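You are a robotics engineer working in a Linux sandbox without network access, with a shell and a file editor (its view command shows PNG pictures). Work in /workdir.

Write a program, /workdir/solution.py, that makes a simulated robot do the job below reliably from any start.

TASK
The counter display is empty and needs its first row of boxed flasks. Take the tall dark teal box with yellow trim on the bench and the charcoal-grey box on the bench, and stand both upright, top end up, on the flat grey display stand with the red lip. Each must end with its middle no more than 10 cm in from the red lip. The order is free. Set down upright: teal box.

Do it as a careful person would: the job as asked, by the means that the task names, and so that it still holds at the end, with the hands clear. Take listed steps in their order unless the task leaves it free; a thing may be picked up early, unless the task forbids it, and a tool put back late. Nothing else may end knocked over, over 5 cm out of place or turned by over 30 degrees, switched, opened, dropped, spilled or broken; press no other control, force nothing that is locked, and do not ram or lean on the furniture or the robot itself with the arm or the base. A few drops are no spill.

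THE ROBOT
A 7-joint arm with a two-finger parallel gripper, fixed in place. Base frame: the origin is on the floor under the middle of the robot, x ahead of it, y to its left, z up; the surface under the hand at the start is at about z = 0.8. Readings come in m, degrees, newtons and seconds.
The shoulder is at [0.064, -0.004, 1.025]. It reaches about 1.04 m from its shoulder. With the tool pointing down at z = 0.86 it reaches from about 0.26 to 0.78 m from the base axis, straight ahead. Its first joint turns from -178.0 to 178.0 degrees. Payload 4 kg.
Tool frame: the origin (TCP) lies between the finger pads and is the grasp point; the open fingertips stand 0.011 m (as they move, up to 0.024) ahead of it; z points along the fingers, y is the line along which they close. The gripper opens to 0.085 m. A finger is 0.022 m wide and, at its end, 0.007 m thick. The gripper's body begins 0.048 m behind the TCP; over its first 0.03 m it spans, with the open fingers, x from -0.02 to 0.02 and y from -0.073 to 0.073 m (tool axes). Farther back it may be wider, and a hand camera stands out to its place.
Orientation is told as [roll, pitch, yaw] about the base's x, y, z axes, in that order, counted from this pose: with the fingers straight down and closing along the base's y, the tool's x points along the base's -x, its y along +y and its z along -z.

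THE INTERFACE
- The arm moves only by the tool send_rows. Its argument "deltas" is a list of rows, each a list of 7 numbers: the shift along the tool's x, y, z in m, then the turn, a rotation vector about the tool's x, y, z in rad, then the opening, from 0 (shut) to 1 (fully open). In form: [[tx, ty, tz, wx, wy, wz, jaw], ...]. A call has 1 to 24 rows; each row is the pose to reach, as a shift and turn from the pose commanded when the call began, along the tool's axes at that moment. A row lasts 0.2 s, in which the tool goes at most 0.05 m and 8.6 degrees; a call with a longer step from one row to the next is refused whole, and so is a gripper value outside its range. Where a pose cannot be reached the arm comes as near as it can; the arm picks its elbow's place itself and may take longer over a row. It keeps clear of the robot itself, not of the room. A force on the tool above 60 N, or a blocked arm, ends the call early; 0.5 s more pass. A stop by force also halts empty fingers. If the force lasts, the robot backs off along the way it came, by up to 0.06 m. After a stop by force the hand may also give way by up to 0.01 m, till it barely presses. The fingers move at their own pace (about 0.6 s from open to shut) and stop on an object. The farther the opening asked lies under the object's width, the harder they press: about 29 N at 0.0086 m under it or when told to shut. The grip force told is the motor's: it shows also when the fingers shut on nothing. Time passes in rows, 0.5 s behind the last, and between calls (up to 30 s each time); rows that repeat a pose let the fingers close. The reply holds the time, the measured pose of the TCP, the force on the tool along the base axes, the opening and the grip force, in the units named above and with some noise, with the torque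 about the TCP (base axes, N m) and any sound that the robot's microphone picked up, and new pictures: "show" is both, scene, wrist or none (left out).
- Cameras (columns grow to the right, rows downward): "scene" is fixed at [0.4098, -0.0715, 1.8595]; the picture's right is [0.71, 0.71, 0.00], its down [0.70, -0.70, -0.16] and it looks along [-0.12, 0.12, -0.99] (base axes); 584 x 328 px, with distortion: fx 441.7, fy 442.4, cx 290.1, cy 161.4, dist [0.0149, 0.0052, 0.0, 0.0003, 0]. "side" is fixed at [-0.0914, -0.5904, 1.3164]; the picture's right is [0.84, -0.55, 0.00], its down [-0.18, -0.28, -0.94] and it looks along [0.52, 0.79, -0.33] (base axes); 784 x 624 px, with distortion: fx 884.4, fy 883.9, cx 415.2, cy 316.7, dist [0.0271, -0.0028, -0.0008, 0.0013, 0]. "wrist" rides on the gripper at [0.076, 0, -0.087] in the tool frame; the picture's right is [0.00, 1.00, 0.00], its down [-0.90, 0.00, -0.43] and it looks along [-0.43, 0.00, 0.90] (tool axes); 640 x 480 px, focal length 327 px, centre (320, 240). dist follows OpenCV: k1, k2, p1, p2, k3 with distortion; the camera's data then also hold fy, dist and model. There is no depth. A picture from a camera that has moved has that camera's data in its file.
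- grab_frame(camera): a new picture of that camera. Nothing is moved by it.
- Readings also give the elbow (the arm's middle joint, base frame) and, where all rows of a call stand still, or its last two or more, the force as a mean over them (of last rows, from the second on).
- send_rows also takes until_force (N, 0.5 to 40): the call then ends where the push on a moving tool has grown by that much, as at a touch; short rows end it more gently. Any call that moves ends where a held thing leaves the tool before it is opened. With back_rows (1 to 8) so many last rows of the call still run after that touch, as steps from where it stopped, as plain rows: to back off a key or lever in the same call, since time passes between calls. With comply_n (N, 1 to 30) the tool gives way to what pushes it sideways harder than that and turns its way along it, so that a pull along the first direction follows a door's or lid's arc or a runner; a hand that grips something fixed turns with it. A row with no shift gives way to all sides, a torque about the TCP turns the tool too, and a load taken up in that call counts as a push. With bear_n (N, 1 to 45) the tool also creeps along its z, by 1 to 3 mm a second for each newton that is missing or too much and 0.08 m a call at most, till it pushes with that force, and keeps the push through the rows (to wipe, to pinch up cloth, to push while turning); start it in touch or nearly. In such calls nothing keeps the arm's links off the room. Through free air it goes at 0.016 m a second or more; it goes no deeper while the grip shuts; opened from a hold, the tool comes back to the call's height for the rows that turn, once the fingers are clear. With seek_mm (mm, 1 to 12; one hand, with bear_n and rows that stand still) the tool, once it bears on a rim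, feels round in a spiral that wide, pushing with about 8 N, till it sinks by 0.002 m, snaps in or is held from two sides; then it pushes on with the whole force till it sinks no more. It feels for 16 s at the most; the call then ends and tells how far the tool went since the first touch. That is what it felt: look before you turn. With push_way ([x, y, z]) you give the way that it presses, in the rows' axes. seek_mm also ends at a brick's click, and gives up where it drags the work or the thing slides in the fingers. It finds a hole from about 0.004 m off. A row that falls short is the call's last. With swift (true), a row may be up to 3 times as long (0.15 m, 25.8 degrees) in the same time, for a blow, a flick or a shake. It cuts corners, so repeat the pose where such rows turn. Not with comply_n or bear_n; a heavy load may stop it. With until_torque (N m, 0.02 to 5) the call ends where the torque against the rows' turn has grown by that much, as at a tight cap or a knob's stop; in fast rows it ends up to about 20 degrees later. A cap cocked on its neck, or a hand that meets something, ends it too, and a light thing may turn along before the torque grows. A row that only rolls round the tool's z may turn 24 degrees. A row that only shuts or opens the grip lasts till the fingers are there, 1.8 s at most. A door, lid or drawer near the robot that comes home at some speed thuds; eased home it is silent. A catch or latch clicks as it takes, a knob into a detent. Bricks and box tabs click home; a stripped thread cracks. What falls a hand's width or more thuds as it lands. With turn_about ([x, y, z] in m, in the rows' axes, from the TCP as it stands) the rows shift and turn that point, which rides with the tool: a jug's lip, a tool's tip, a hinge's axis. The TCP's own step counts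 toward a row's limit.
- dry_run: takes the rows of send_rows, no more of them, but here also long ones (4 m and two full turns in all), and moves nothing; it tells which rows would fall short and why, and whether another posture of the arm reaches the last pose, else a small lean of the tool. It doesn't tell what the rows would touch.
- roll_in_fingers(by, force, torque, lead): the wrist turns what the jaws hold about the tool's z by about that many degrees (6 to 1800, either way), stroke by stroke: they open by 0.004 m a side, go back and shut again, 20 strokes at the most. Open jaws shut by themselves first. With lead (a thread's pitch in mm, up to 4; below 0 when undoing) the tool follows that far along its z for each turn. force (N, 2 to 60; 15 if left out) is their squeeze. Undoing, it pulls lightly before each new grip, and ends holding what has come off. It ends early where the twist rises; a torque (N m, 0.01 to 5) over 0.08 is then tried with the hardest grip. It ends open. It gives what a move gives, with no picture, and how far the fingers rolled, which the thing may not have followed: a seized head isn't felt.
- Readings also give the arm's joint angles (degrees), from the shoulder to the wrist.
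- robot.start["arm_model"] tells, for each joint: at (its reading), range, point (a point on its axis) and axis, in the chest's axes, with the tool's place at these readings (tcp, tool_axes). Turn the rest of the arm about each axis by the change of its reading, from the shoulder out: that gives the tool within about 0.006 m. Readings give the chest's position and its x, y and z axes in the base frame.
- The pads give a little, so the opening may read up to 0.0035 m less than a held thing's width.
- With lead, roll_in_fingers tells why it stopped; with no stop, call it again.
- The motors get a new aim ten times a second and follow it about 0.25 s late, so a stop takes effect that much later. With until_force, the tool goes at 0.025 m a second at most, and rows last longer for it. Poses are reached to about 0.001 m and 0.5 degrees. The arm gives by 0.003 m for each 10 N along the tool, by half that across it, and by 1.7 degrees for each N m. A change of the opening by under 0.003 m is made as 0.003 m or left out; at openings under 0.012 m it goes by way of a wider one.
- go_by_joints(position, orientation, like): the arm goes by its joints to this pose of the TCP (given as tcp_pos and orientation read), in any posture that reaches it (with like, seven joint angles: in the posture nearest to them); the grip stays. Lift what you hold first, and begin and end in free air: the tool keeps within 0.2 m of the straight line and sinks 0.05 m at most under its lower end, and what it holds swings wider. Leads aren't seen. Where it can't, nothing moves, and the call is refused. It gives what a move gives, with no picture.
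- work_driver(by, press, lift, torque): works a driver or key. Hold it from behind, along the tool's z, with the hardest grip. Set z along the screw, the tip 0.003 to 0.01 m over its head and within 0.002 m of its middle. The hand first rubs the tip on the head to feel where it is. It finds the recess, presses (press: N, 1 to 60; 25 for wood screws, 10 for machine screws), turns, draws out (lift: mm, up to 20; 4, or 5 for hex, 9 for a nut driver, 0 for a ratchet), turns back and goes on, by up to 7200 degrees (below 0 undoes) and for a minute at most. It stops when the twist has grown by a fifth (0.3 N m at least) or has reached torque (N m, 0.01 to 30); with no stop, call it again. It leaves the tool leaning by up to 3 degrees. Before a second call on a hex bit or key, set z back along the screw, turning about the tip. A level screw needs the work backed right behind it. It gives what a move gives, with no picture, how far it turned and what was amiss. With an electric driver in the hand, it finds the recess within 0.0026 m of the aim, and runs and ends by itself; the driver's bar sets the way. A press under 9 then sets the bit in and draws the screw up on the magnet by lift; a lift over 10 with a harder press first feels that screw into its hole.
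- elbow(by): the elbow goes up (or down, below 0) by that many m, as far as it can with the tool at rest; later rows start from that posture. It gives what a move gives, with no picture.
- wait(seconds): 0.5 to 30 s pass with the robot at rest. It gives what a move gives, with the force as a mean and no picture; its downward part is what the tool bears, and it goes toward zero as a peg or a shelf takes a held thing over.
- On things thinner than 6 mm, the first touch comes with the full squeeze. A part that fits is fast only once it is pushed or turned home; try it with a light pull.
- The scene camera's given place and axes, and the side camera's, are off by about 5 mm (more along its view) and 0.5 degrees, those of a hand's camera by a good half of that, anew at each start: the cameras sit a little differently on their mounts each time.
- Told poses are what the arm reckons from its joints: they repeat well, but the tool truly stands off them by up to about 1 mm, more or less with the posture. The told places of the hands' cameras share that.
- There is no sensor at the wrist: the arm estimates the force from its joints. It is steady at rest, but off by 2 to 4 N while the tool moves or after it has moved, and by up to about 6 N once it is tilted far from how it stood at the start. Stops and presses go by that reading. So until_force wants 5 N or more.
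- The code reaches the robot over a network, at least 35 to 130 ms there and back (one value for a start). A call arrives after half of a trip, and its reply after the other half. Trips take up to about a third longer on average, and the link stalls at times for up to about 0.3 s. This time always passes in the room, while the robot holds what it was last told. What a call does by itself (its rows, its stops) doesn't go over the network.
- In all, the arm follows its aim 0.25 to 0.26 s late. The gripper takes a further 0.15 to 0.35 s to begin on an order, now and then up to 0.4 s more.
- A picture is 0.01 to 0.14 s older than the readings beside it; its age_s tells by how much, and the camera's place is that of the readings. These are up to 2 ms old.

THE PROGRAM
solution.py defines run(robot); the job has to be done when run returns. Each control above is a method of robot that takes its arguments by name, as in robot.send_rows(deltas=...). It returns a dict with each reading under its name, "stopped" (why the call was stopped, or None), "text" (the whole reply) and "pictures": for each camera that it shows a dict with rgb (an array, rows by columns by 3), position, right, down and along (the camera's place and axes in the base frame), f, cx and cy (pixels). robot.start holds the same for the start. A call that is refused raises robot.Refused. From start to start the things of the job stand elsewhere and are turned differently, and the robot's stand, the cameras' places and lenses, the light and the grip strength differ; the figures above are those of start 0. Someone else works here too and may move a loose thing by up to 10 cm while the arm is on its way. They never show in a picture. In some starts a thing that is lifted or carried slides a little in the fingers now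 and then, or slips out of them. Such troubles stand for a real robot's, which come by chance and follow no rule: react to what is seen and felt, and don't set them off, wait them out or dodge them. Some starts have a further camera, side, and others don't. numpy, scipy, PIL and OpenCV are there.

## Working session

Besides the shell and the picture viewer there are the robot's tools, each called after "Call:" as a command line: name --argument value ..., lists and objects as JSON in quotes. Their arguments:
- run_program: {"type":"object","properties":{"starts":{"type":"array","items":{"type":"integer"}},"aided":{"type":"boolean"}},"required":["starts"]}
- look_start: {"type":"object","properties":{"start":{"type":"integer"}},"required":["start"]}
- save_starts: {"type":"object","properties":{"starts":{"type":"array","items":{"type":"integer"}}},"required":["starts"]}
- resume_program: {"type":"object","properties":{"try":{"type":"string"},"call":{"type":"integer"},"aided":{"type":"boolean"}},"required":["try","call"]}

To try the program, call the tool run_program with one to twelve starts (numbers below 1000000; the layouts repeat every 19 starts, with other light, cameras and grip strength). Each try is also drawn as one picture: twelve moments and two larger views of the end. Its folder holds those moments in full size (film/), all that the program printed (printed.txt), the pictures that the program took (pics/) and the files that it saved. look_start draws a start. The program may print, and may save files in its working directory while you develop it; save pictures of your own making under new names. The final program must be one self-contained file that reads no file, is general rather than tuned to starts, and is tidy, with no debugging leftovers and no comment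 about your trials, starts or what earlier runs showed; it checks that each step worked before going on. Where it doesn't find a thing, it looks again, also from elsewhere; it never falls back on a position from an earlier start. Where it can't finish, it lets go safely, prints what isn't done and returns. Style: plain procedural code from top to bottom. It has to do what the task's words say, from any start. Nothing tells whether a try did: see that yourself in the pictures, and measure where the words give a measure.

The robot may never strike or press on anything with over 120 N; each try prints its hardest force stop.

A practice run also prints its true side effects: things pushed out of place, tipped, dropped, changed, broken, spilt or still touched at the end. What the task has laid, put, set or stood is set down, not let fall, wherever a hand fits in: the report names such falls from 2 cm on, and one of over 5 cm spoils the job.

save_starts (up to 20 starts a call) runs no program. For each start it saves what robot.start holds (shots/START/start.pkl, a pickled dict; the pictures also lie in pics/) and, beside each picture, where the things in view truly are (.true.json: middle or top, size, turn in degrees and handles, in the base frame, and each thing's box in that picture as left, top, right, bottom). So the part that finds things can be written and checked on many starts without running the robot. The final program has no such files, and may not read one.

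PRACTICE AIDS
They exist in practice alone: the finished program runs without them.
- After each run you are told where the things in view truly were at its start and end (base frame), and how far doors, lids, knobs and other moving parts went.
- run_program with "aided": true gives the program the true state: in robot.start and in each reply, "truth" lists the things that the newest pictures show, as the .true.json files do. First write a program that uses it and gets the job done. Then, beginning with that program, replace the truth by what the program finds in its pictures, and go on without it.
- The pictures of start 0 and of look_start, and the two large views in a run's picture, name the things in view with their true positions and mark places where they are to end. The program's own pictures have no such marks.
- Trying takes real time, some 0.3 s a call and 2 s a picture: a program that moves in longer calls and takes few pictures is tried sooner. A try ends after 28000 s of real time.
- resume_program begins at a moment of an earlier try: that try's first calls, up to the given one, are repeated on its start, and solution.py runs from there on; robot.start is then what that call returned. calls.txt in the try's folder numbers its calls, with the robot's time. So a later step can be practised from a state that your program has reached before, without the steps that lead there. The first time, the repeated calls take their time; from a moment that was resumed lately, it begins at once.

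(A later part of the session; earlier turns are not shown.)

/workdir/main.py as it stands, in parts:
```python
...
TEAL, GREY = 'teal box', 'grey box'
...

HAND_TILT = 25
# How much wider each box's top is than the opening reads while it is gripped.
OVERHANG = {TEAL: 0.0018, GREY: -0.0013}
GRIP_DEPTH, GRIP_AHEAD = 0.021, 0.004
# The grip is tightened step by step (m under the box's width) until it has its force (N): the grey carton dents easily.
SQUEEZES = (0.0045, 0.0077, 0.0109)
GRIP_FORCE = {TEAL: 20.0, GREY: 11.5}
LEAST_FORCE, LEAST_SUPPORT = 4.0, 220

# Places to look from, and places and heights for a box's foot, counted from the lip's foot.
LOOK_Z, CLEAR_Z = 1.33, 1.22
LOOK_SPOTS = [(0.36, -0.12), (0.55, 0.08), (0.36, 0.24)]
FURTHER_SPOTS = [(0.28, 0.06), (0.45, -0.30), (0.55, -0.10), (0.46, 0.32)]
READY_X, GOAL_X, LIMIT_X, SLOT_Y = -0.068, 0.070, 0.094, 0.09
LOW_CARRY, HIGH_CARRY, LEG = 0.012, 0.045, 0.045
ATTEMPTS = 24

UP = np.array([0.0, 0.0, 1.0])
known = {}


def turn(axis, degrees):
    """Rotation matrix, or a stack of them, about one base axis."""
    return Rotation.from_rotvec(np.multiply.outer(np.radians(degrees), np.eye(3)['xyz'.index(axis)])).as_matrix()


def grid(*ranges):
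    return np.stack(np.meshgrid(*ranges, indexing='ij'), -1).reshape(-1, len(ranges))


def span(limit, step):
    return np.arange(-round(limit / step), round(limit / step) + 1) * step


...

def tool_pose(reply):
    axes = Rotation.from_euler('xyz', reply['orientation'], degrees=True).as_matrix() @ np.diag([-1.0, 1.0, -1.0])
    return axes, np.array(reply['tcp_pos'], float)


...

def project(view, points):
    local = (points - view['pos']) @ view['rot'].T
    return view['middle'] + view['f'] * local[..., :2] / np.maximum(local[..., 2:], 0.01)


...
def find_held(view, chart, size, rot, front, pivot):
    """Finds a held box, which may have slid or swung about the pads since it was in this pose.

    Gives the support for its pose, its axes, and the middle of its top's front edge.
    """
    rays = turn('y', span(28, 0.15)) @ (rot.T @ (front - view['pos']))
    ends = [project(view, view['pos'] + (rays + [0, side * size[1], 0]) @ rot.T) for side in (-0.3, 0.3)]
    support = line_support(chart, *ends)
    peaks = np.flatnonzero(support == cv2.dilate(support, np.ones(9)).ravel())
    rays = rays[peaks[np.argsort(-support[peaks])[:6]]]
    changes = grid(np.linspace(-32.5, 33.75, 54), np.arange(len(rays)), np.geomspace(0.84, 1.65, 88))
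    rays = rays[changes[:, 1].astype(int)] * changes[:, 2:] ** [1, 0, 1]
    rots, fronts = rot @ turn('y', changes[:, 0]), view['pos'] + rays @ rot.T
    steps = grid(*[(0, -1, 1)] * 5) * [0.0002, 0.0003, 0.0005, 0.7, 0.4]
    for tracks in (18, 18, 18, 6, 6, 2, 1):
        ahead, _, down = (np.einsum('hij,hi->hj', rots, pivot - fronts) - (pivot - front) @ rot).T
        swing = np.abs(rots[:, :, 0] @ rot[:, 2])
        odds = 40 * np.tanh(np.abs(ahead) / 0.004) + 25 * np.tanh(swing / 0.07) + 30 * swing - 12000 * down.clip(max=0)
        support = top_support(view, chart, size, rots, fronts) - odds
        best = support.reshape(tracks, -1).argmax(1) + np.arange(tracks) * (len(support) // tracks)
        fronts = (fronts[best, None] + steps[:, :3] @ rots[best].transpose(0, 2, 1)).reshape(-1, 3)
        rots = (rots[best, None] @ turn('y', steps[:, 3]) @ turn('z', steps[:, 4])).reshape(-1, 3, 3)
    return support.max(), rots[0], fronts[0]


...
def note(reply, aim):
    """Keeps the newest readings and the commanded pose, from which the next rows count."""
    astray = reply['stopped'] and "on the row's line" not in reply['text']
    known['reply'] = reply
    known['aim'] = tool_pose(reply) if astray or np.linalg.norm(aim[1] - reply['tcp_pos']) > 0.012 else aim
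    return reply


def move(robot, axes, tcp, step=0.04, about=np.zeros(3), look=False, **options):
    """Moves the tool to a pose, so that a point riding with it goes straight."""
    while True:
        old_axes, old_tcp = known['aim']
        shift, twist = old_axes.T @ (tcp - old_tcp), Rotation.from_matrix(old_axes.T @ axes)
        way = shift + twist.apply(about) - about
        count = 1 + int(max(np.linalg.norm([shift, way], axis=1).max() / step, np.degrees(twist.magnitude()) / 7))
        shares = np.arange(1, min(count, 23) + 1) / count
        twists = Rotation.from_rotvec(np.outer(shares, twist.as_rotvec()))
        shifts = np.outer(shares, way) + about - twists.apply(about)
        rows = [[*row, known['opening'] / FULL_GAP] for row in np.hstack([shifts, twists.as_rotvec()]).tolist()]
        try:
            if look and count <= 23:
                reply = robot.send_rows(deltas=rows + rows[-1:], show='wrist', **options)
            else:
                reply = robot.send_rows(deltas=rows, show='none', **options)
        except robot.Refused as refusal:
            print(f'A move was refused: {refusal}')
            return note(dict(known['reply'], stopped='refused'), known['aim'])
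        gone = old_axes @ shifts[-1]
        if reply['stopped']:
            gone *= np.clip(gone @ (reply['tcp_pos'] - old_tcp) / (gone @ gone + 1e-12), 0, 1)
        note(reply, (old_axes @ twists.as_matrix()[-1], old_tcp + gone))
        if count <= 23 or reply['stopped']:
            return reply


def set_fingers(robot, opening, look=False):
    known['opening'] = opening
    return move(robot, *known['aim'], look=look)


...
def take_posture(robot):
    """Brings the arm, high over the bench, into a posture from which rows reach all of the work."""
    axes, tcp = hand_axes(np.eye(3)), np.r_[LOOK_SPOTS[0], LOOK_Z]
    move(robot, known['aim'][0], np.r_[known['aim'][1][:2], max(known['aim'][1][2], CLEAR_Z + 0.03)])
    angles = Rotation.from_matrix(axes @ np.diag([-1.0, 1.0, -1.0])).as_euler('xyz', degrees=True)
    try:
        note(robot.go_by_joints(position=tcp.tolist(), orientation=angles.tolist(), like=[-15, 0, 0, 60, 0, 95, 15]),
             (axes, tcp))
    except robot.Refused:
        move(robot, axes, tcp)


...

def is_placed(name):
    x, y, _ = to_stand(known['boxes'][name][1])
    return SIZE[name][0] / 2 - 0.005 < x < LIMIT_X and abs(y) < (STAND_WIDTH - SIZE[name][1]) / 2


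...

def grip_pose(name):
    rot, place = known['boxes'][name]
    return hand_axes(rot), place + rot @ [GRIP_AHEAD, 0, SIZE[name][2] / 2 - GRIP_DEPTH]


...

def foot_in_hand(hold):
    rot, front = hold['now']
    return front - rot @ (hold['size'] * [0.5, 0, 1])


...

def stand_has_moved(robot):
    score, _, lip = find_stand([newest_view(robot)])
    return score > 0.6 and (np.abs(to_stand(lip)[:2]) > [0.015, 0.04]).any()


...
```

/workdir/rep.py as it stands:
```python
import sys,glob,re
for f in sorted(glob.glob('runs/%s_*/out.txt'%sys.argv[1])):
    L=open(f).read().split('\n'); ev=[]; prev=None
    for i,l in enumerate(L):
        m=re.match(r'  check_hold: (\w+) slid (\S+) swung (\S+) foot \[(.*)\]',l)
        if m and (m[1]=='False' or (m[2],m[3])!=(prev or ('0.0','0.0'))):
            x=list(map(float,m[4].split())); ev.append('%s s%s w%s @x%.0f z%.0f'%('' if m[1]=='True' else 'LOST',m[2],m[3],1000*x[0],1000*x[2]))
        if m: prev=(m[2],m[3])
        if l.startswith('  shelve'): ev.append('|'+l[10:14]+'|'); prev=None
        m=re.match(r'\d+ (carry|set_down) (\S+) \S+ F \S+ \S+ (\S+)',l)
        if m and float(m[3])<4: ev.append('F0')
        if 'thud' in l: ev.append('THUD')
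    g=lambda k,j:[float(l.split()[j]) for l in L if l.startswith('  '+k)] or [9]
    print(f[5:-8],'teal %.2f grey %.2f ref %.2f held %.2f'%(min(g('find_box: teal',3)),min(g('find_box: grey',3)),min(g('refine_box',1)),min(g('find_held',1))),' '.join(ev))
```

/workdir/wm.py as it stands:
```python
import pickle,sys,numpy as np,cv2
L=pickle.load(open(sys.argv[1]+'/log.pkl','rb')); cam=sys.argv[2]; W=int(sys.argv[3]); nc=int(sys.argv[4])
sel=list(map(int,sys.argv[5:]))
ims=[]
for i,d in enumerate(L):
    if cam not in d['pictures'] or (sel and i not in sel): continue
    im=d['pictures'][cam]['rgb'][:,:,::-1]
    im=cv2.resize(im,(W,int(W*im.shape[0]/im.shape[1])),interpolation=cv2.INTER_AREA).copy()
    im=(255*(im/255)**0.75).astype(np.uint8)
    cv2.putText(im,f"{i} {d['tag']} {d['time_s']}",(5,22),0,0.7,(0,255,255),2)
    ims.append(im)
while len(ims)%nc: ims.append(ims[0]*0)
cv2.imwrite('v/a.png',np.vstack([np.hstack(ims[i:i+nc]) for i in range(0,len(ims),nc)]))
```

Call:
run_program --starts '[224,225,226,227,228,229,230,231,232,233,234,235]'

```text
start 224: the program ran to its end; ended at 168 s after 73 calls; force stops 0; side effects: none; picture: runs/017_start224/film.png
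truly, at the start (base frame, m): flask box middle [0.53, 0.2, 0.953], turned -90.0 degrees; front of the counter display stand top [0.683, 0.1, 0.821], turned 0.0 degrees; sipper box middle [0.518, -0.222, 0.93], turned -9.0 degrees; kitchen scale tare button middle [0.644, -0.3, 0.819], slid to -0.0 (shut 0.0, open 0.002)
truly, at the end (base frame, m): flask box middle [0.704, 0.188, 0.975], turned -89.0 degrees; front of the counter display stand top [0.683, 0.1, 0.821], turned 0.0 degrees; sipper box middle [0.704, 0.01, 0.952], turned 0.0 degrees; middle front flask box lid middle [0.7, 0.188, 1.128], turned to -0.0 degrees (shut 0.0, open 170.0)
truly, parts that move: kitchen scale tare button slides from 0 (shut) to 2 (open) mm: -0 at the start, -0 to -0 on the way, -0 at the end; middle front flask box lid turns from 0 (shut) to 170 (open) degrees: -0 at the start, -0 to -0 on the way, -0 at the end
The grey box slipped or could not be set down as planned; looking again.
The teal box stands upright on the stand, 7.2 cm in from the lip.
The grey box stands upright on the stand, 7.4 cm in from the lip.

start 225: the program ran to its end; ended at 93 s after 38 calls; force stops 0; side effects: none; picture: runs/017_start225/film.png
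truly, at the start (base frame, m): flask box middle [0.48, 0.15, 0.953], turned -90.0 degrees; front of the counter display stand top [0.633, 0.05, 0.821], turned 0.0 degrees; sipper box middle [0.49, -0.043, 0.93], turned -51.0 degrees; middle front flask box lid middle [0.476, 0.15, 1.106], turned to -0.0 degrees (shut 0.0, open 170.0); flask cap middle [0.765, 0.325, 1.069], turned -90.0 degrees
truly, at the end (base frame, m): flask box middle [0.652, 0.14, 0.975], turned -90.0 degrees; front of the counter display stand top [0.633, 0.05, 0.821], turned 0.0 degrees; sipper box middle [0.652, -0.036, 0.952], turned -90.0 degrees; middle front flask box lid middle [0.648, 0.14, 1.128], turned to -0.0 degrees (shut 0.0, open 170.0)
truly, parts that move: middle front flask box lid turns from 0 (shut) to 170 (open) degrees: -0 at the start, -0 to -0 on the way, -0 at the end; print key slides from 0 (shut) to 2 (open) mm: -0 at the start, -0 to -0 on the way, -0 at the end; kitchen scale tare button slides from 0 (shut) to 2 (open) mm: -0 at the start, -0 to -0 on the way, -0 at the end
The teal box stands upright on the stand, 7.1 cm in from the lip.
The grey box stands upright on the stand, 7.1 cm in from the lip.

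start 226: the program ran to its end; ended at 91 s after 40 calls; force stops 0; side effects: none; picture: runs/017_start226/film.png
truly, at the start (base frame, m): flask box middle [0.43, 0.2, 0.953], turned -90.0 degrees; front of the counter display stand top [0.583, 0.1, 0.821], turned 0.0 degrees; sipper box middle [0.328, -0.092, 0.93], turned -15.0 degrees; middle front flask box lid middle [0.426, 0.2, 1.106], turned to -0.0 degrees (shut 0.0, open 170.0)
truly, at the end (base frame, m): flask box middle [0.606, 0.189, 0.975], turned -90.0 degrees; front of the counter display stand top [0.583, 0.1, 0.821], turned 0.0 degrees; sipper box middle [0.603, 0.01, 0.952], turned -1.0 degrees; middle front flask box lid middle [0.602, 0.189, 1.128], turned to -0.0 degrees (shut 0.0, open 170.0)
truly, parts that move: middle front flask box lid turns from 0 (shut) to 170 (open) degrees: -0 at the start, -0 to -0 on the way, -0 at the end; kitchen scale tare button slides from 0 (shut) to 2 (open) mm: -0 at the start, -0 to -0 on the way, -0 at the end
The teal box stands upright on the stand, 7.5 cm in from the lip.
The grey box stands upright on the stand, 7.2 cm in from the lip.

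start 227: the program ran to its end; ended at 95 s after 41 calls; force stops 0; side effects: none; picture: runs/017_start227/film.png
truly, at the start (base frame, m): flask box middle [0.48, 0.2, 0.953], turned -90.0 degrees; front of the counter display stand top [0.633, 0.1, 0.821], turned 0.0 degrees; sipper box middle [0.367, 0.052, 0.93], turned 151.0 degrees; middle front flask box lid middle [0.476, 0.2, 1.106], turned to -0.0 degrees (shut 0.0, open 170.0)
truly, at the end (base frame, m): flask box middle [0.653, 0.19, 0.975], turned -90.0 degrees; front of the counter display stand top [0.633, 0.1, 0.821], turned 0.0 degrees; sipper box middle [0.65, 0.011, 0.952], turned 180.0 degrees; middle front flask box lid middle [0.649, 0.19, 1.128], turned to -0.0 degrees (shut 0.0, open 170.0)
truly, parts that move: middle front flask box lid turns from 0 (shut) to 170 (open) degrees: -0 at the start, -0 to -0 on the way, -0 at the end; print key slides from 0 (shut) to 2 (open) mm: -0 at the start, -0 to -0 on the way, -0 at the end; kitchen scale tare button slides from 0 (shut) to 2 (open) mm: -0 at the start, -0 to -0 on the way, -0 at the end
The teal box stands upright on the stand, 7.3 cm in from the lip.
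The grey box stands upright on the stand, 7.0 cm in from the lip.

start 228: the program ran to its end; ended at 197 s after 86 calls; force stops 0; side effects: none; picture: runs/017_start228/film.png
truly, at the start (base frame, m): flask box middle [0.43, 0.196, 0.954], turned -90.0 degrees; front of the counter display stand top [0.583, 0.1, 0.821], turned 0.0 degrees; sipper box middle [0.291, -0.09, 0.93], turned -135.0 degrees; middle front flask box lid middle [0.426, 0.193, 1.107], turned to -0.0 degrees (shut 0.0, open 170.0); flask cap middle [0.715, 0.375, 1.069], turned -90.0 degrees; counter display stand middle [0.67, 0.1, 0.836], turned -90.0 degrees; steel flask middle [0.715, 0.375, 0.939], turned -90.0 degrees
truly, at the end (base frame, m): flask box middle [0.606, 0.189, 0.975], turned -90.0 degrees; front of the counter display stand top [0.583, 0.1, 0.821], turned 0.0 degrees; sipper box middle [0.603, 0.01, 0.952], turned -91.0 degrees; middle front flask box lid middle [0.602, 0.189, 1.128], turned to -0.0 degrees (shut 0.0, open 170.0)
truly, parts that move: middle front flask box lid turns from 0 (shut) to 170 (open) degrees: -0 at the start, -0 to -0 on the way, -0 at the end; print key slides from 0 (shut) to 2 (open) mm: -0 at the start, -0 to -0 on the way, -0 at the end; kitchen scale tare button slides from 0 (shut) to 2 (open) mm: -0 at the start, -0 to -0 on the way, -0 at the end
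The teal box stands upright on the stand, 7.3 cm in from the lip.
The grey box stands upright on the stand, 7.2 cm in from the lip.

start 229: the program ran to its end; ended at 255 s after 106 calls; force stops 0; side effects: none; picture: runs/017_start229/film.png
truly, at the start (base frame, m): flask box middle [0.48, 0.25, 0.953], turned -90.0 degrees; front of the counter display stand top [0.633, 0.15, 0.821], turned 0.0 degrees; sipper box middle [0.335, -0.108, 0.93], turned -177.0 degrees
truly, at the end (base frame, m): flask box middle [0.654, 0.242, 0.975], turned -90.0 degrees; front of the counter display stand top [0.633, 0.15, 0.821], turned 0.0 degrees; sipper box middle [0.652, 0.063, 0.952], turned -180.0 degrees
truly, parts that move: middle front flask box lid turns from 0 (shut) to 170 (open) degrees: -0 at the start, -0 to 0.3 on the way, -0 at the end; kitchen scale tare button slides from 0 (shut) to 2 (open) mm: -0 at the start, -0 to -0 on the way, -0 at the end
The teal box stands upright on the stand, 7.3 cm in from the lip.
The grey box stands upright on the stand, 7.0 cm in from the lip.

start 230: the program ran to its end; ended at 97 s after 40 calls; force stops 0; side effects: none; picture: runs/017_start230/film.png
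truly, at the start (base frame, m): flask box middle [0.53, 0.25, 0.953], turned -90.0 degrees; front of the counter display stand top [0.683, 0.15, 0.821], turned 0.0 degrees; sipper box middle [0.55, -0.052, 0.93], turned -18.0 degrees; middle front flask box lid middle [0.526, 0.25, 1.106], turned to -0.0 degrees (shut 0.0, open 170.0)
truly, at the end (base frame, m): flask box middle [0.705, 0.239, 0.975], turned -89.0 degrees; front of the counter display stand top [0.683, 0.15, 0.821], turned 0.0 degrees; sipper box middle [0.705, 0.062, 0.952], turned 0.0 degrees
truly, parts that move: middle front flask box lid turns from 0 (shut) to 170 (open) degrees: -0 at the start, -0 to -0 on the way, -0 at the end; kitchen scale tare button slides from 0 (shut) to 2 (open) mm: -0 at the start, -0 to -0 on the way, -0 at the end
The teal box stands upright on the stand, 7.2 cm in from the lip.
The grey box stands upright on the stand, 7.4 cm in from the lip.

start 231: the program ran to its end; ended at 97 s after 44 calls; force stops 0; side effects: none; picture: runs/017_start231/film.png
truly, at the start (base frame, m): flask box middle [0.48, 0.2, 0.953], turned -90.0 degrees; front of the counter display stand top [0.633, 0.1, 0.821], turned 0.0 degrees; sipper box middle [0.45, -0.128, 0.93], turned -77.0 degrees; middle front flask box lid middle [0.476, 0.2, 1.106], turned to -0.0 degrees (shut 0.0, open 170.0)
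truly, at the end (base frame, m): flask box middle [0.658, 0.19, 0.975], turned -90.0 degrees; front of the counter display stand top [0.633, 0.1, 0.821], turned 0.0 degrees; sipper box middle [0.671, 0.011, 0.952], turned -90.0 degrees; middle front flask box lid middle [0.654, 0.19, 1.128], turned to -0.0 degrees (shut 0.0, open 170.0)
truly, parts that move: middle front flask box lid turns from 0 (shut) to 170 (open) degrees: -0 at the start, -0 to -0 on the way, -0 at the end; kitchen scale tare button slides from 0 (shut) to 2 (open) mm: -0 at the start, -0 to -0 on the way, -0 at the end
The teal box stands upright on the stand, 7.6 cm in from the lip.
The grey box stands upright on the stand, 9.0 cm in from the lip.

start 232: the program ran to its end; ended at 271 s after 110 calls; force stops 0; side effects: none; picture: runs/017_start232/film.png
truly, at the start (base frame, m): flask box middle [0.43, 0.2, 0.953], turned -90.0 degrees; front of the counter display stand top [0.583, 0.1, 0.821], turned 0.0 degrees; sipper box middle [0.304, 0.182, 0.93], turned 49.0 degrees; middle front flask box lid middle [0.426, 0.2, 1.106], turned to -0.0 degrees (shut 0.0, open 170.0); counter display stand middle [0.67, 0.1, 0.836], turned -90.0 degrees; kitchen scale middle [0.63, -0.245, 0.809], turned -90.0 degrees; kitchen scale tare button middle [0.544, -0.3, 0.819], slid to -0.0 (shut 0.0, open 0.002)
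truly, at the end (base frame, m): flask box middle [0.605, 0.187, 0.975], turned -90.0 degrees; front of the counter display stand top [0.583, 0.1, 0.821], turned 0.0 degrees; sipper box middle [0.604, 0.009, 0.952], turned 89.0 degrees; middle front flask box lid middle [0.601, 0.187, 1.128], turned to -0.0 degrees (shut 0.0, open 170.0)
truly, parts that move: middle front flask box lid turns from 0 (shut) to 170 (open) degrees: -0 at the start, -0 to -0 on the way, -0 at the end; kitchen scale tare button slides from 0 (shut) to 2 (open) mm: -0 at the start, -0 to -0 on the way, -0 at the end; print key slides from 0 (shut) to 2 (open) mm: -0 at the start, -0 to -0 on the way, -0 at the end
The teal box stands upright on the stand, 7.4 cm in from the lip.
The grey box stands upright on the stand, 7.2 cm in from the lip.

start 233: the program ran to its end; ended at 229 s after 100 calls; force stops 0; side effects: none; picture: runs/017_start233/film.png
truly, at the start (base frame, m): flask box middle [0.48, 0.2, 0.953], turned -90.0 degrees; front of the counter display stand top [0.633, 0.1, 0.821], turned 0.0 degrees; sipper box middle [0.37, -0.176, 0.93], turned 170.0 degrees; middle front flask box lid middle [0.476, 0.2, 1.106], turned to -0.0 degrees (shut 0.0, open 170.0); flask cap middle [0.765, 0.375, 1.069], turned -90.0 degrees; counter display stand middle [0.72, 0.1, 0.836], turned -90.0 degrees; steel flask middle [0.765, 0.375, 0.939], turned -90.0 degrees
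truly, at the end (base frame, m): flask box middle [0.657, 0.188, 0.975], turned -90.0 degrees; front of the counter display stand top [0.633, 0.1, 0.821], turned 0.0 degrees; sipper box middle [0.654, 0.01, 0.952], turned -180.0 degrees; middle front flask box lid middle [0.653, 0.188, 1.128], turned to -0.0 degrees (shut 0.0, open 170.0)
truly, parts that move: middle front flask box lid turns from 0 (shut) to 170 (open) degrees: -0 at the start, -0 to -0 on the way, -0 at the end; kitchen scale tare button slides from 0 (shut) to 2 (open) mm: -0 at the start, -0 to -0 on the way, -0 at the end
The teal box slipped or could not be set down as planned; looking again.
The teal box stands upright on the stand, 7.3 cm in from the lip.
The grey box stands upright on the stand, 7.1 cm in from the lip.

start 234: the program ran to its end; ended at 94 s after 39 calls; force stops 0; side effects: none; picture: runs/017_start234/film.png
truly, at the start (base frame, m): flask box middle [0.43, 0.25, 0.953], turned -90.0 degrees; front of the counter display stand top [0.583, 0.15, 0.821], turned 0.0 degrees; sipper box middle [0.395, 0.017, 0.93], turned -26.0 degrees; middle front flask box lid middle [0.426, 0.25, 1.106], turned to -0.0 degrees (shut 0.0, open 170.0); kitchen scale tare button middle [0.544, -0.25, 0.819], slid to -0.0 (shut 0.0, open 0.002)
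truly, at the end (base frame, m): flask box middle [0.6, 0.243, 0.975], turned -90.0 degrees; front of the counter display stand top [0.583, 0.15, 0.821], turned 0.0 degrees; sipper box middle [0.602, 0.062, 0.952], turned 0.0 degrees
truly, parts that move: middle front flask box lid turns from 0 (shut) to 170 (open) degrees: -0 at the start, -0 to -0 on the way, -0 at the end; kitchen scale tare button slides from 0 (shut) to 2 (open) mm: -0 at the start, -0 to -0 on the way, -0 at the end
The teal box stands upright on the stand, 6.9 cm in from the lip.
The grey box stands upright on the stand, 7.1 cm in from the lip.

start 235: the program ran to its end; ended at 95 s after 41 calls; force stops 0; side effects: none; picture: runs/017_start235/film.png
truly, at the start (base frame, m): flask box middle [0.43, 0.25, 0.953], turned -90.0 degrees; front of the counter display stand top [0.583, 0.15, 0.821], turned 0.0 degrees; sipper box middle [0.434, -0.099, 0.93], turned 79.0 degrees; middle front flask box lid middle [0.426, 0.25, 1.106], turned to -0.0 degrees (shut 0.0, open 170.0)
truly, at the end (base frame, m): flask box middle [0.605, 0.236, 0.975], turned -90.0 degrees; front of the counter display stand top [0.583, 0.15, 0.821], turned 0.0 degrees; sipper box middle [0.606, 0.058, 0.952], turned 90.0 degrees; middle front flask box lid middle [0.601, 0.236, 1.128], turned to -0.0 degrees (shut 0.0, open 170.0)
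truly, parts that move: middle front flask box lid turns from 0 (shut) to 170 (open) degrees: -0 at the start, -0 to -0 on the way, -0 at the end; print key slides from 0 (shut) to 2 (open) mm: -0 at the start, -0 to -0 on the way, -0 at the end; kitchen scale tare button slides from 0 (shut) to 2 (open) mm: -0 at the start, -0 to -0 on the way, -0 at the end
The teal box stands upright on the stand, 7.1 cm in from the lip.
The grey box stands upright on the stand, 7.2 cm in from the lip.
```

```bash
cd /workdir && python rep.py 017
```

```text
017_start224 teal 0.48 grey 0.75 ref 0.75 held 1.03 |teal|  s14.6 w0.0 @x-106 z-1 |grey| F0 LOST s0.0 w0.0 @x-68 z45 |grey|  s3.8 w-0.0 @x69 z41 |grey|
017_start225 teal 0.49 grey 0.69 ref 0.78 held 0.65 |teal| |grey|
017_start226 teal 0.58 grey 0.90 ref 0.82 held 0.97 |teal| |grey|
017_start227 teal 0.52 grey 0.66 ref 0.75 held 0.95 |teal| |grey|
017_start228 teal 0.64 grey 0.57 ref 0.78 held 1.00  s14.4 w0.0 @x-102 z-1 |teal| F0  s15.0 w-0.0 @x-101 z-1 |teal| |teal|  s12.7 w-0.0 @x-100 z0 |grey| |grey|
017_start229 teal 0.53 grey 0.72 ref 0.81 held 0.93  s6.7 w-0.0 @x-68 z5 |teal| |teal|  s14.3 w0.0 @x-222 z0 |grey|  s11.4 w-0.0 @x-229 z1 |grey|  s13.0 w-0.0 @x-166 z-1 |grey|  s12.9 w0.0 @x-165 z-0 |grey| |grey|
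017_start230 teal 0.62 grey 0.89 ref 0.85 held 0.82 |teal|  s2.3 w-0.0 @x-82 z1 |grey|
017_start231 teal 0.47 grey 0.70 ref 0.83 held 0.77 |teal|  s10.5 w-0.0 @x69 z34 |grey|
017_start232 teal 0.49 grey 0.46 ref 0.67 held 0.69 |teal|  s11.7 w-0.0 @x-228 z1 |grey|  s11.2 w-0.0 @x-204 z2 |grey|  s11.2 w-0.0 @x-176 z2 |grey|  s10.5 w-0.0 @x-122 z2 |grey|  s11.9 w-0.0 @x-123 z1 |grey| |grey|
017_start233 teal 0.46 grey 0.73 ref 0.85 held 0.68  s13.9 w-0.0 @x-66 z0 |teal|  s13.2 w-0.0 @x-65 z-0 |teal| F0 LOST s0.0 w0.0 @x-68 z45 |teal|  s15.2 w0.0 @x-66 z-1 |teal| |teal| |grey|
017_start234 teal 0.75 grey 0.74 ref 0.83 held 0.89 |teal|  s2.6 w-0.0 @x-135 z9 |grey|
017_start235 teal 0.81 grey 0.71 ref 0.89 held 1.09 |teal| |grey|
```

```bash
cd /workdir && tail -19 runs/017_start231/out.txt | head -10 | cut -c1-150; python - <<'EOF'
import re
L=open('/workdir/runs/017_start231/out.txt').read().split('\n')
print([l.split()[0] for l in L if re.match(r'\d+ (carry|set_down)',l)][-4:])
EOF
python wm.py runs/017_start231 wrist 480 3 23 24 25; head -3 runs/017_start228/out.txt | cut -c1-150
```

```text
  check_hold: True slid 0.0 swung 0.0 foot [-0.069  -0.0899  0.0452]
24 carry 82.4 [0.6628,0.0107,1.0837] F [-1.0,-1.8,-3.2] 0.0733 18.4  
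  find_held: 1.04 lean 3.7
  check_hold: True slid 10.5 swung -0.0 foot [ 0.0691 -0.0889  0.0335]
25 set_down 84.5 [0.6635,0.0104,1.0766] F [-0.7,-0.3,-0.2] 0.0736 18.8 ['stopped in row 5: the force on the tool changed by as much as was aske'] 
  find_held: 1.06 lean 3.7
  check_hold: True slid 10.5 swung -0.0 foot [ 0.0698 -0.0896  0.0264]
26 set_down 86.1 [0.6645,0.0105,1.0761] F [-1.3,-0.2,-0.2] 0.0733 18.8 ['stopped in row 3: the force on the tool changed by as much as was aske'] 
  check_hold: True slid 10.5 swung -0.0 foot [ 0.0712 -0.0895  0.0259]
- rise 87.3 [0.6645,0.0105,1.0761] F [-1.7,-0.1,-0.5] 0.0852 0.1  
['23', '24', '25', '26']
0 <module> 0.0 [0.431,0.1579,1.129] F [-0.2,0.0,0.3] 0.0851 0.0  
- take_posture 1.4 [0.4309,0.1578,1.2493] F [-0.8,0.5,1.7] 0.0851 0.0  
- take_posture 8.0 [0.3599,-0.1201,1.3299] F [-1.6,-0.3,0.9] 0.0851 0.0  
```

View /workdir/v/a.png

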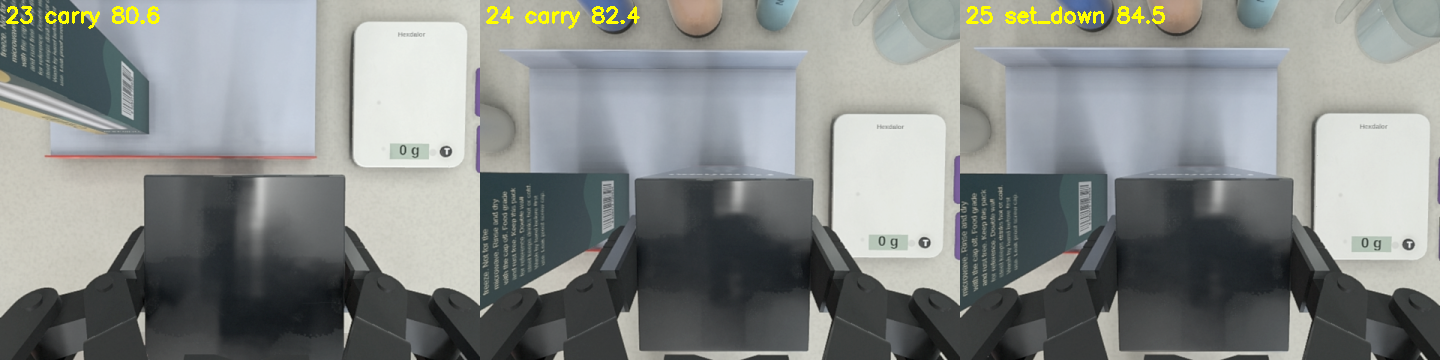

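```bash
cd /workdir && cp main.py v/main_v3.py && python - <<'EOF'
s=open('main.py').read()
def rep(a,b,n=1):
    global s
    assert s.count(a)==n,(s.count(a),a)
    s=s.replace(a,b)
rep('''HAND_TILT = 25
''','''# The grip: the hand's lean (degrees), and the grasp point under and ahead of the middle of a box's top (m).
HAND_TILT = 25
GRIP_DEPTH, GRIP_AHEAD = 0.021, 0.004
''')
rep('''OVERHANG = {TEAL: 0.0018, GREY: -0.0013}
GRIP_DEPTH, GRIP_AHEAD = 0.021, 0.004
''','''OVERHANG = {TEAL: 0.0018, GREY: -0.0013}
''')
rep("# The grip is tightened step by step (m under the box's width) until it has its force (N): the grey carton dents easily.",
    "# The grip is tightened step by step (m under the box's width) only until it has the force that suits the carton (N).")
rep('''LEAST_FORCE, LEAST_SUPPORT = 4.0, 220
''','''# A box counts as held from this grip force on (N), and as seen in the hand from this much of its edges on (pixels).
LEAST_FORCE, LEAST_SUPPORT = 4.0, 220
''')
rep('''# Places to look from, and places and heights for a box's foot, counted from the lip's foot.
LOOK_Z''','''# Heights and places of the tool for looking and for passing over everything (base frame).
LOOK_Z''')
rep('''READY_X, GOAL_X''','''# Places and heights for a box's foot, counted from the lip's foot, and the length of one leg of the way.
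READY_X, GOAL_X''')
rep('''ATTEMPTS = 24
''','''ATTEMPTS, MOST_ROWS = 24, 23
''')
rep("min(count, 23)","min(count, MOST_ROWS)")
rep("count <= 23","count <= MOST_ROWS",2)
rep('''known = {}
''','''# What is known just now: the newest reply, the commanded pose and opening, the camera's mount, the stand, the boxes.
known = {}
''')
rep('''def grid(*ranges):
''','''def grid(*ranges):
    """All combinations of these values, one to a row."""
''')
rep('''def span(limit, step):
''','''def span(limit, step):
    """Even steps from -limit to limit."""
''')
rep('''def tool_pose(reply):
''','''def tool_pose(reply):
    """The tool's axes and its TCP in the base frame."""
''')
rep('''def project(view, points):
''','''def project(view, points):
    """The pixels at which these base points appear."""
''')
rep('''    rays = turn('y', span(28, 0.15))''','''    # The clearest cross lines in the picture are the candidates for the front edge.
    rays = turn('y', span(28, 0.15))''')
rep('''    changes = grid(np.linspace(-32.5''','''    # Each is tried at all swings and distances; the best poses are then refined side by side, in ever fewer tracks.
    changes = grid(np.linspace(-32.5''')
rep('''def set_fingers(robot, opening, look=False):
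''','''def set_fingers(robot, opening, look=False):
    """Opens or shuts the fingers with the hand at rest."""
''')
rep('''def is_placed(name):
''','''def is_placed(name):
    """Whether the box stands wholly on the deck, with its middle near enough to the lip."""
''')
rep('''def grip_pose(name):
''','''def grip_pose(name):
    """The tool's axes and TCP for gripping the box at its top."""
''')
rep('''def foot_in_hand(hold):
''','''def foot_in_hand(hold):
    """The middle of the held box's foot in the tool's axes."""
''')
rep('''def stand_has_moved(robot):
''','''def stand_has_moved(robot):
    """Whether the lip is plainly seen somewhere else than before."""
''')
rep("""        return note(dict(known['reply'], stopped='refused'), known['aim'])
""","""        return note(dict(known['reply'], stopped='refused'), known['aim'])
""")
rep('''        note(robot.go_by_joints(position=tcp.tolist(), orientation=angles.tolist(), like=[-15, 0, 0, 60, 0, 95, 15]),
             (axes, tcp))
''','''        reply = robot.go_by_joints(position=tcp.tolist(), orientation=angles.tolist(), like=[-15, 0, 0, 60, 0, 95, 15])
        note(reply, (axes, tcp))
''')
open('main.py','w').write(s)
EOF
awk 'length>120{print FILENAME": "FNR": "length}' main.py; cp main.py solution.py; python -c "import solution"; grep -nE 'open\(|pickle|truth|imwrite' solution.py; sed -n 1,48p solution.py
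```

```text
"""Stands the teal and the grey flask box upright on the display stand, just behind its red lip.

Everything is found with the wrist camera. Each box is gripped at its top, carried low over the bench in short,
checked legs, lifted over the lip and lowered until the deck bears it. A fresh look decides what is left to do.
"""
import itertools

import cv2
import numpy as np
from scipy.spatial.transform import Rotation

# Sizes of the things (m).
TEAL, GREY = 'teal box', 'grey box'
SIZE = {TEAL: np.array([0.080, 0.080, 0.306]), GREY: np.array([0.075, 0.075, 0.260])}
BENCH_Z = 0.8
STAND_WIDTH, STAND_DEPTH = 0.400, 0.276
DECK_HEIGHT, LIP_HEIGHT = 0.0215, 0.034

# The hand.
FULL_GAP = 0.085
PAD_SIZE = np.array([0.022, 0.007, 0.0375])
PAD_TIP = 0.011
# What the left half of the open hand hides in the wrist picture (pixels from its middle).
HAND_OUTLINE = np.array([[-400, 130], [-270, 135], [-232, 128], [-200, 105], [-166, 54], [-144, 44], [-110, 44],
                         [-103, 95], [-135, 175], [-120, 215], [-84, 198], [40, 198], [40, 300], [-400, 300]])

# The grip: the hand's lean (degrees), and the grasp point under and ahead of the middle of a box's top (m).
HAND_TILT = 25
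GRIP_DEPTH, GRIP_AHEAD = 0.021, 0.004
# How much wider each box's top is than the opening reads while it is gripped.
OVERHANG = {TEAL: 0.0018, GREY: -0.0013}
# The grip is tightened step by step (m under the box's width) only until it has the force that suits the carton (N).
SQUEEZES = (0.0045, 0.0077, 0.0109)
GRIP_FORCE = {TEAL: 20.0, GREY: 11.5}
# A box counts as held from this grip force on (N), and as seen in the hand from this much of its edges on (pixels).
LEAST_FORCE, LEAST_SUPPORT = 4.0, 220

# Heights and places of the tool for looking and for passing over everything (base frame).
LOOK_Z, CLEAR_Z = 1.33, 1.22
LOOK_SPOTS = [(0.36, -0.12), (0.55, 0.08), (0.36, 0.24)]
FURTHER_SPOTS = [(0.28, 0.06), (0.45, -0.30), (0.55, -0.10), (0.46, 0.32)]
# Places and heights for a box's foot, counted from the lip's foot, and the length of one leg of the way.
READY_X, GOAL_X, LIMIT_X, SLOT_Y = -0.068, 0.070, 0.094, 0.09
LOW_CARRY, HIGH_CARRY, LEG = 0.012, 0.045, 0.045
ATTEMPTS, MOST_ROWS = 24, 23

UP = np.array([0.0, 0.0, 1.0])
# What is known just now: the newest reply, the commanded pose and opening, the camera's mount, the stand, the boxes.
```

Call:
run_program --starts '[1000,1001,1002,1003,1004,1005,1006,1007,1008,1009,1010,1011]'

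```text
start 1000: the program ran to its end; ended at 100 s after 42 calls; force stops 0; side effects: none; picture: runs/018_start1000/film.png
truly, at the start (base frame, m): flask box middle [0.43, 0.2, 0.953], turned -90.0 degrees; front of the counter display stand top [0.583, 0.1, 0.821], turned 0.0 degrees; sipper box middle [0.403, -0.16, 0.93], turned 79.0 degrees; kitchen scale tare button middle [0.544, -0.3, 0.819], slid to -0.0 (shut 0.0, open 0.002); kitchen scale middle [0.63, -0.245, 0.809], turned -90.0 degrees; toothbrush pack middle [0.55, -0.479, 0.807], turned 0.0 degrees
truly, at the end (base frame, m): flask box middle [0.608, 0.188, 0.975], turned -90.0 degrees; front of the counter display stand top [0.583, 0.1, 0.821], turned 0.0 degrees; sipper box middle [0.606, 0.008, 0.952], turned 90.0 degrees; middle front flask box lid middle [0.603, 0.188, 1.128], turned to -0.0 degrees (shut 0.0, open 170.0)
truly, parts that move: kitchen scale tare button slides from 0 (shut) to 2 (open) mm: -0 at the start, -0 to -0 on the way, -0 at the end; middle front flask box lid turns from 0 (shut) to 170 (open) degrees: -0 at the start, -0 to -0 on the way, -0 at the end; print key slides from 0 (shut) to 2 (open) mm: -0 at the start, -0 to -0 on the way, -0 at the end
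The teal box stands upright on the stand, 7.4 cm in from the lip.
The grey box stands upright on the stand, 7.3 cm in from the lip.

start 1001: the program ran to its end; ended at 106 s after 45 calls; force stops 0; side effects: none; picture: runs/018_start1001/film.png
truly, at the start (base frame, m): flask box middle [0.53, 0.15, 0.953], turned -90.0 degrees; front of the counter display stand top [0.683, 0.05, 0.821], turned 0.0 degrees; sipper box middle [0.397, 0.152, 0.93], turned -163.0 degrees; middle front flask box lid middle [0.526, 0.15, 1.106], turned to -0.0 degrees (shut 0.0, open 170.0)
truly, at the end (base frame, m): flask box middle [0.702, 0.14, 0.975], turned -90.0 degrees; front of the counter display stand top [0.683, 0.05, 0.821], turned 0.0 degrees; sipper box middle [0.702, -0.039, 0.952], turned -180.0 degrees; middle front flask box lid middle [0.698, 0.14, 1.128], turned to -0.0 degrees (shut 0.0, open 170.0)
truly, parts that move: middle front flask box lid turns from 0 (shut) to 170 (open) degrees: -0 at the start, -0 to 0.1 on the way, -0 at the end; print key slides from 0 (shut) to 2 (open) mm: -0 at the start, -0 to -0 on the way, -0 at the end; kitchen scale tare button slides from 0 (shut) to 2 (open) mm: -0 at the start, -0 to -0 on the way, -0 at the end
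The teal box stands upright on the stand, 6.9 cm in from the lip.
The grey box stands upright on the stand, 7.0 cm in from the lip.

start 1002: the program ran to its end; ended at 96 s after 41 calls; force stops 0; side effects: none; picture: runs/018_start1002/film.png
truly, at the start (base frame, m): flask box middle [0.48, 0.2, 0.953], turned -90.0 degrees; front of the counter display stand top [0.633, 0.1, 0.821], turned 0.0 degrees; sipper box middle [0.385, -0.014, 0.93], turned -7.0 degrees; middle front flask box lid middle [0.476, 0.2, 1.106], turned to -0.0 degrees (shut 0.0, open 170.0)
truly, at the end (base frame, m): flask box middle [0.657, 0.192, 0.975], turned -90.0 degrees; front of the counter display stand top [0.633, 0.1, 0.821], turned 0.0 degrees; sipper box middle [0.656, 0.014, 0.952], turned 0.0 degrees; middle front flask box lid middle [0.653, 0.192, 1.128], turned to -0.0 degrees (shut 0.0, open 170.0)
truly, parts that move: middle front flask box lid turns from 0 (shut) to 170 (open) degrees: -0 at the start, -0 to 0.1 on the way, -0 at the end; print key slides from 0 (shut) to 2 (open) mm: -0 at the start, -0 to -0 on the way, -0 at the end; kitchen scale tare button slides from 0 (shut) to 2 (open) mm: -0 at the start, -0 to -0 on the way, -0 at the end
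The teal box stands upright on the stand, 7.4 cm in from the lip.
The grey box stands upright on the stand, 7.4 cm in from the lip.

start 1003: the program ran to its end; ended at 246 s after 103 calls; force stops 0; side effects: none; picture: runs/018_start1003/film.png
truly, at the start (base frame, m): flask box middle [0.53, 0.2, 0.953], turned -90.0 degrees; front of the counter display stand top [0.683, 0.1, 0.821], turned 0.0 degrees; sipper box middle [0.518, -0.222, 0.93], turned -9.0 degrees; middle front flask box lid middle [0.526, 0.2, 1.106], turned to -0.0 degrees (shut 0.0, open 170.0)
truly, at the end (base frame, m): flask box middle [0.715, 0.186, 0.975], turned -90.0 degrees; front of the counter display stand top [0.683, 0.1, 0.821], turned 0.0 degrees; sipper box middle [0.703, 0.007, 0.952], turned 0.0 degrees; middle front flask box lid middle [0.71, 0.186, 1.128], turned to -0.0 degrees (shut 0.0, open 170.0)
truly, parts that move: middle front flask box lid turns from 0 (shut) to 170 (open) degrees: -0 at the start, -0 to 0.3 on the way, -0 at the end; print key slides from 0 (shut) to 2 (open) mm: -0 at the start, -0 to -0 on the way, -0 at the end; kitchen scale tare button slides from 0 (shut) to 2 (open) mm: -0 at the start, -0 to -0 on the way, -0 at the end
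The teal box stands upright on the stand, 8.3 cm in from the lip.
The grey box stands upright on the stand, 7.1 cm in from the lip.

start 1004: the program ran to its end; ended at 93 s after 39 calls; force stops 0; side effects: none; picture: runs/018_start1004/film.png
truly, at the start (base frame, m): flask box middle [0.48, 0.15, 0.953], turned -90.0 degrees; front of the counter display stand top [0.633, 0.05, 0.821], turned 0.0 degrees; sipper box middle [0.49, -0.043, 0.93], turned -51.0 degrees; middle front flask box lid middle [0.476, 0.15, 1.106], turned to -0.0 degrees (shut 0.0, open 170.0)
truly, at the end (base frame, m): flask box middle [0.656, 0.139, 0.975], turned -90.0 degrees; front of the counter display stand top [0.633, 0.05, 0.821], turned 0.0 degrees; sipper box middle [0.656, -0.038, 0.952], turned -90.0 degrees; middle front flask box lid middle [0.652, 0.139, 1.128], turned to -0.0 degrees (shut 0.0, open 170.0)
truly, parts that move: middle front flask box lid turns from 0 (shut) to 170 (open) degrees: -0 at the start, -0 to 0.1 on the way, -0 at the end; print key slides from 0 (shut) to 2 (open) mm: -0 at the start, -0 to -0 on the way, -0 at the end; kitchen scale tare button slides from 0 (shut) to 2 (open) mm: -0 at the start, -0 to -0 on the way, -0 at the end
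The teal box stands upright on the stand, 7.3 cm in from the lip.
The grey box stands upright on the stand, 7.3 cm in from the lip.

start 1005: the program ran to its end; ended at 124 s after 54 calls; force stops 0; side effects: none; picture: runs/018_start1005/film.png
truly, at the start (base frame, m): flask box middle [0.43, 0.2, 0.953], turned -90.0 degrees; front of the counter display stand top [0.583, 0.1, 0.821], turned 0.0 degrees; sipper box middle [0.328, -0.092, 0.93], turned -15.0 degrees; middle front flask box lid middle [0.426, 0.2, 1.106], turned to -0.0 degrees (shut 0.0, open 170.0)
truly, at the end (base frame, m): flask box middle [0.603, 0.188, 0.975], turned -89.0 degrees; front of the counter display stand top [0.583, 0.1, 0.821], turned 0.0 degrees; sipper box middle [0.602, 0.01, 0.952], turned 1.0 degrees; middle front flask box lid middle [0.599, 0.188, 1.128], turned to -0.0 degrees (shut 0.0, open 170.0)
truly, parts that move: middle front flask box lid turns from 0 (shut) to 170 (open) degrees: -0 at the start, -0 to -0 on the way, -0 at the end; print key slides from 0 (shut) to 2 (open) mm: -0 at the start, -0 to -0 on the way, -0 at the end; kitchen scale tare button slides from 0 (shut) to 2 (open) mm: -0 at the start, -0 to -0 on the way, -0 at the end
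The teal box stands upright on the stand, 7.2 cm in from the lip.
The grey box stands upright on the stand, 7.1 cm in from the lip.

start 1006: the program ran to its end; ended at 101 s after 43 calls; force stops 0; side effects: none; picture: runs/018_start1006/film.png
truly, at the start (base frame, m): flask box middle [0.48, 0.2, 0.953], turned -90.0 degrees; front of the counter display stand top [0.633, 0.1, 0.821], turned 0.0 degrees; sipper box middle [0.367, 0.052, 0.93], turned 151.0 degrees; middle front flask box lid middle [0.476, 0.2, 1.106], turned to -0.0 degrees (shut 0.0, open 170.0)
truly, at the end (base frame, m): flask box middle [0.653, 0.192, 0.975], turned -90.0 degrees; front of the counter display stand top [0.633, 0.1, 0.821], turned 0.0 degrees; sipper box middle [0.656, 0.012, 0.952], turned 180.0 degrees; middle front flask box lid middle [0.649, 0.192, 1.128], turned to -0.0 degrees (shut 0.0, open 170.0)
truly, parts that move: middle front flask box lid turns from 0 (shut) to 170 (open) degrees: -0 at the start, -0 to 0.2 on the way, -0 at the end; print key slides from 0 (shut) to 2 (open) mm: -0 at the start, -0 to -0 on the way, -0 at the end; kitchen scale tare button slides from 0 (shut) to 2 (open) mm: -0 at the start, -0 to -0 on the way, -0 at the end
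The teal box stands upright on the stand, 6.9 cm in from the lip.
The grey box stands upright on the stand, 7.3 cm in from the lip.

start 1007: the program ran to its end; ended at 98 s after 42 calls; force stops 0; side effects: none; picture: runs/018_start1007/film.png
truly, at the start (base frame, m): flask box middle [0.43, 0.2, 0.953], turned -90.0 degrees; front of the counter display stand top [0.583, 0.1, 0.821], turned 0.0 degrees; sipper box middle [0.291, -0.09, 0.93], turned -135.0 degrees; middle front flask box lid middle [0.426, 0.2, 1.106], turned to -0.0 degrees (shut 0.0, open 170.0); counter display stand middle [0.67, 0.1, 0.836], turned -90.0 degrees; flask cap middle [0.715, 0.375, 1.069], turned -90.0 degrees; steel flask middle [0.715, 0.375, 0.939], turned -90.0 degrees
truly, at the end (base frame, m): flask box middle [0.603, 0.193, 0.975], turned -90.0 degrees; front of the counter display stand top [0.583, 0.1, 0.821], turned 0.0 degrees; sipper box middle [0.603, 0.012, 0.952], turned -90.0 degrees; middle front flask box lid middle [0.599, 0.193, 1.128], turned to -0.0 degrees (shut 0.0, open 170.0)
truly, parts that move: middle front flask box lid turns from 0 (shut) to 170 (open) degrees: -0 at the start, -0 to 0.1 on the way, -0 at the end; print key slides from 0 (shut) to 2 (open) mm: -0 at the start, -0 to -0 on the way, -0 at the end; kitchen scale tare button slides from 0 (shut) to 2 (open) mm: -0 at the start, -0 to -0 on the way, -0 at the end
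The teal box stands upright on the stand, 7.1 cm in from the lip.
The grey box stands upright on the stand, 7.2 cm in from the lip.

start 1008: the program ran to its end; ended at 102 s after 43 calls; force stops 0; side effects: none; picture: runs/018_start1008/film.png
truly, at the start (base frame, m): flask box middle [0.48, 0.25, 0.953], turned -90.0 degrees; front of the counter display stand top [0.633, 0.15, 0.821], turned 0.0 degrees; sipper box middle [0.335, -0.108, 0.93], turned -177.0 degrees; kitchen scale tare button middle [0.594, -0.25, 0.819], slid to -0.0 (shut 0.0, open 0.002); toothbrush pack middle [0.6, -0.429, 0.807], turned 0.0 degrees
truly, at the end (base frame, m): flask box middle [0.651, 0.236, 0.975], turned -90.0 degrees; front of the counter display stand top [0.633, 0.15, 0.821], turned 0.0 degrees; sipper box middle [0.65, 0.057, 0.952], turned -180.0 degrees; middle front flask box lid middle [0.647, 0.236, 1.128], turned to -0.0 degrees (shut 0.0, open 170.0)
truly, parts that move: kitchen scale tare button slides from 0 (shut) to 2 (open) mm: -0 at the start, -0 to -0 on the way, -0 at the end; middle front flask box lid turns from 0 (shut) to 170 (open) degrees: -0 at the start, -0 to 0.1 on the way, -0 at the end
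The teal box stands upright on the stand, 7.0 cm in from the lip.
The grey box stands upright on the stand, 6.8 cm in from the lip.

start 1009: the program ran to its end; ended at 103 s after 41 calls; force stops 0; side effects: none; picture: runs/018_start1009/film.png
truly, at the start (base frame, m): flask box middle [0.53, 0.25, 0.953], turned -90.0 degrees; front of the counter display stand top [0.683, 0.15, 0.821], turned 0.0 degrees; sipper box middle [0.55, -0.052, 0.93], turned -18.0 degrees; middle front flask box lid middle [0.526, 0.25, 1.106], turned to -0.0 degrees (shut 0.0, open 170.0)
truly, at the end (base frame, m): flask box middle [0.706, 0.24, 0.975], turned -90.0 degrees; front of the counter display stand top [0.683, 0.15, 0.821], turned 0.0 degrees; sipper box middle [0.701, 0.061, 0.952], turned 0.0 degrees
truly, parts that move: middle front flask box lid turns from 0 (shut) to 170 (open) degrees: -0 at the start, -0 to -0 on the way, -0 at the end; kitchen scale tare button slides from 0 (shut) to 2 (open) mm: -0 at the start, -0 to -0 on the way, -0 at the end
The teal box stands upright on the stand, 7.1 cm in from the lip.
The grey box stands upright on the stand, 6.8 cm in from the lip.

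start 1010: the program ran to its end; ended at 101 s after 43 calls; force stops 0; side effects: none; picture: runs/018_start1010/film.png
truly, at the start (base frame, m): flask box middle [0.48, 0.2, 0.953], turned -90.0 degrees; front of the counter display stand top [0.633, 0.1, 0.821], turned 0.0 degrees; sipper box middle [0.45, -0.128, 0.93], turned -78.0 degrees; middle front flask box lid middle [0.476, 0.2, 1.106], turned to -0.0 degrees (shut 0.0, open 170.0)
truly, at the end (base frame, m): flask box middle [0.655, 0.187, 0.975], turned -90.0 degrees; front of the counter display stand top [0.633, 0.1, 0.821], turned 0.0 degrees; sipper box middle [0.655, 0.008, 0.952], turned -90.0 degrees; middle front flask box lid middle [0.651, 0.187, 1.128], turned to -0.0 degrees (shut 0.0, open 170.0)
truly, parts that move: middle front flask box lid turns from 0 (shut) to 170 (open) degrees: -0 at the start, -0 to -0 on the way, -0 at the end; kitchen scale tare button slides from 0 (shut) to 2 (open) mm: -0 at the start, -0 to -0 on the way, -0 at the end
The teal box stands upright on the stand, 7.1 cm in from the lip.
The grey box stands upright on the stand, 7.4 cm in from the lip.

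start 1011: the program ran to its end; ended at 131 s after 56 calls; force stops 0; side effects: none; picture: runs/018_start1011/film.png
truly, at the start (base frame, m): flask box middle [0.43, 0.2, 0.953], turned -90.0 degrees; front of the counter display stand top [0.583, 0.1, 0.821], turned 0.0 degrees; sipper box middle [0.304, 0.182, 0.93], turned 49.0 degrees; middle front flask box lid middle [0.426, 0.2, 1.106], turned to -0.0 degrees (shut 0.0, open 170.0)
truly, at the end (base frame, m): flask box middle [0.608, 0.195, 0.975], turned -91.0 degrees; front of the counter display stand top [0.583, 0.1, 0.821], turned 0.0 degrees; sipper box middle [0.603, 0.015, 0.952], turned 89.0 degrees; middle front flask box lid middle [0.604, 0.195, 1.128], turned to -0.0 degrees (shut 0.0, open 170.0)
truly, parts that move: middle front flask box lid turns from 0 (shut) to 170 (open) degrees: -0 at the start, -0 to -0 on the way, -0 at the end; print key slides from 0 (shut) to 2 (open) mm: -0 at the start, -0 to -0 on the way, -0 at the end; kitchen scale tare button slides from 0 (shut) to 2 (open) mm: -0 at the start, -0 to -0 on the way, -0 at the end
The teal box stands upright on the stand, 7.4 cm in from the lip.
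The grey box stands upright on the stand, 7.1 cm in from the lip.
```

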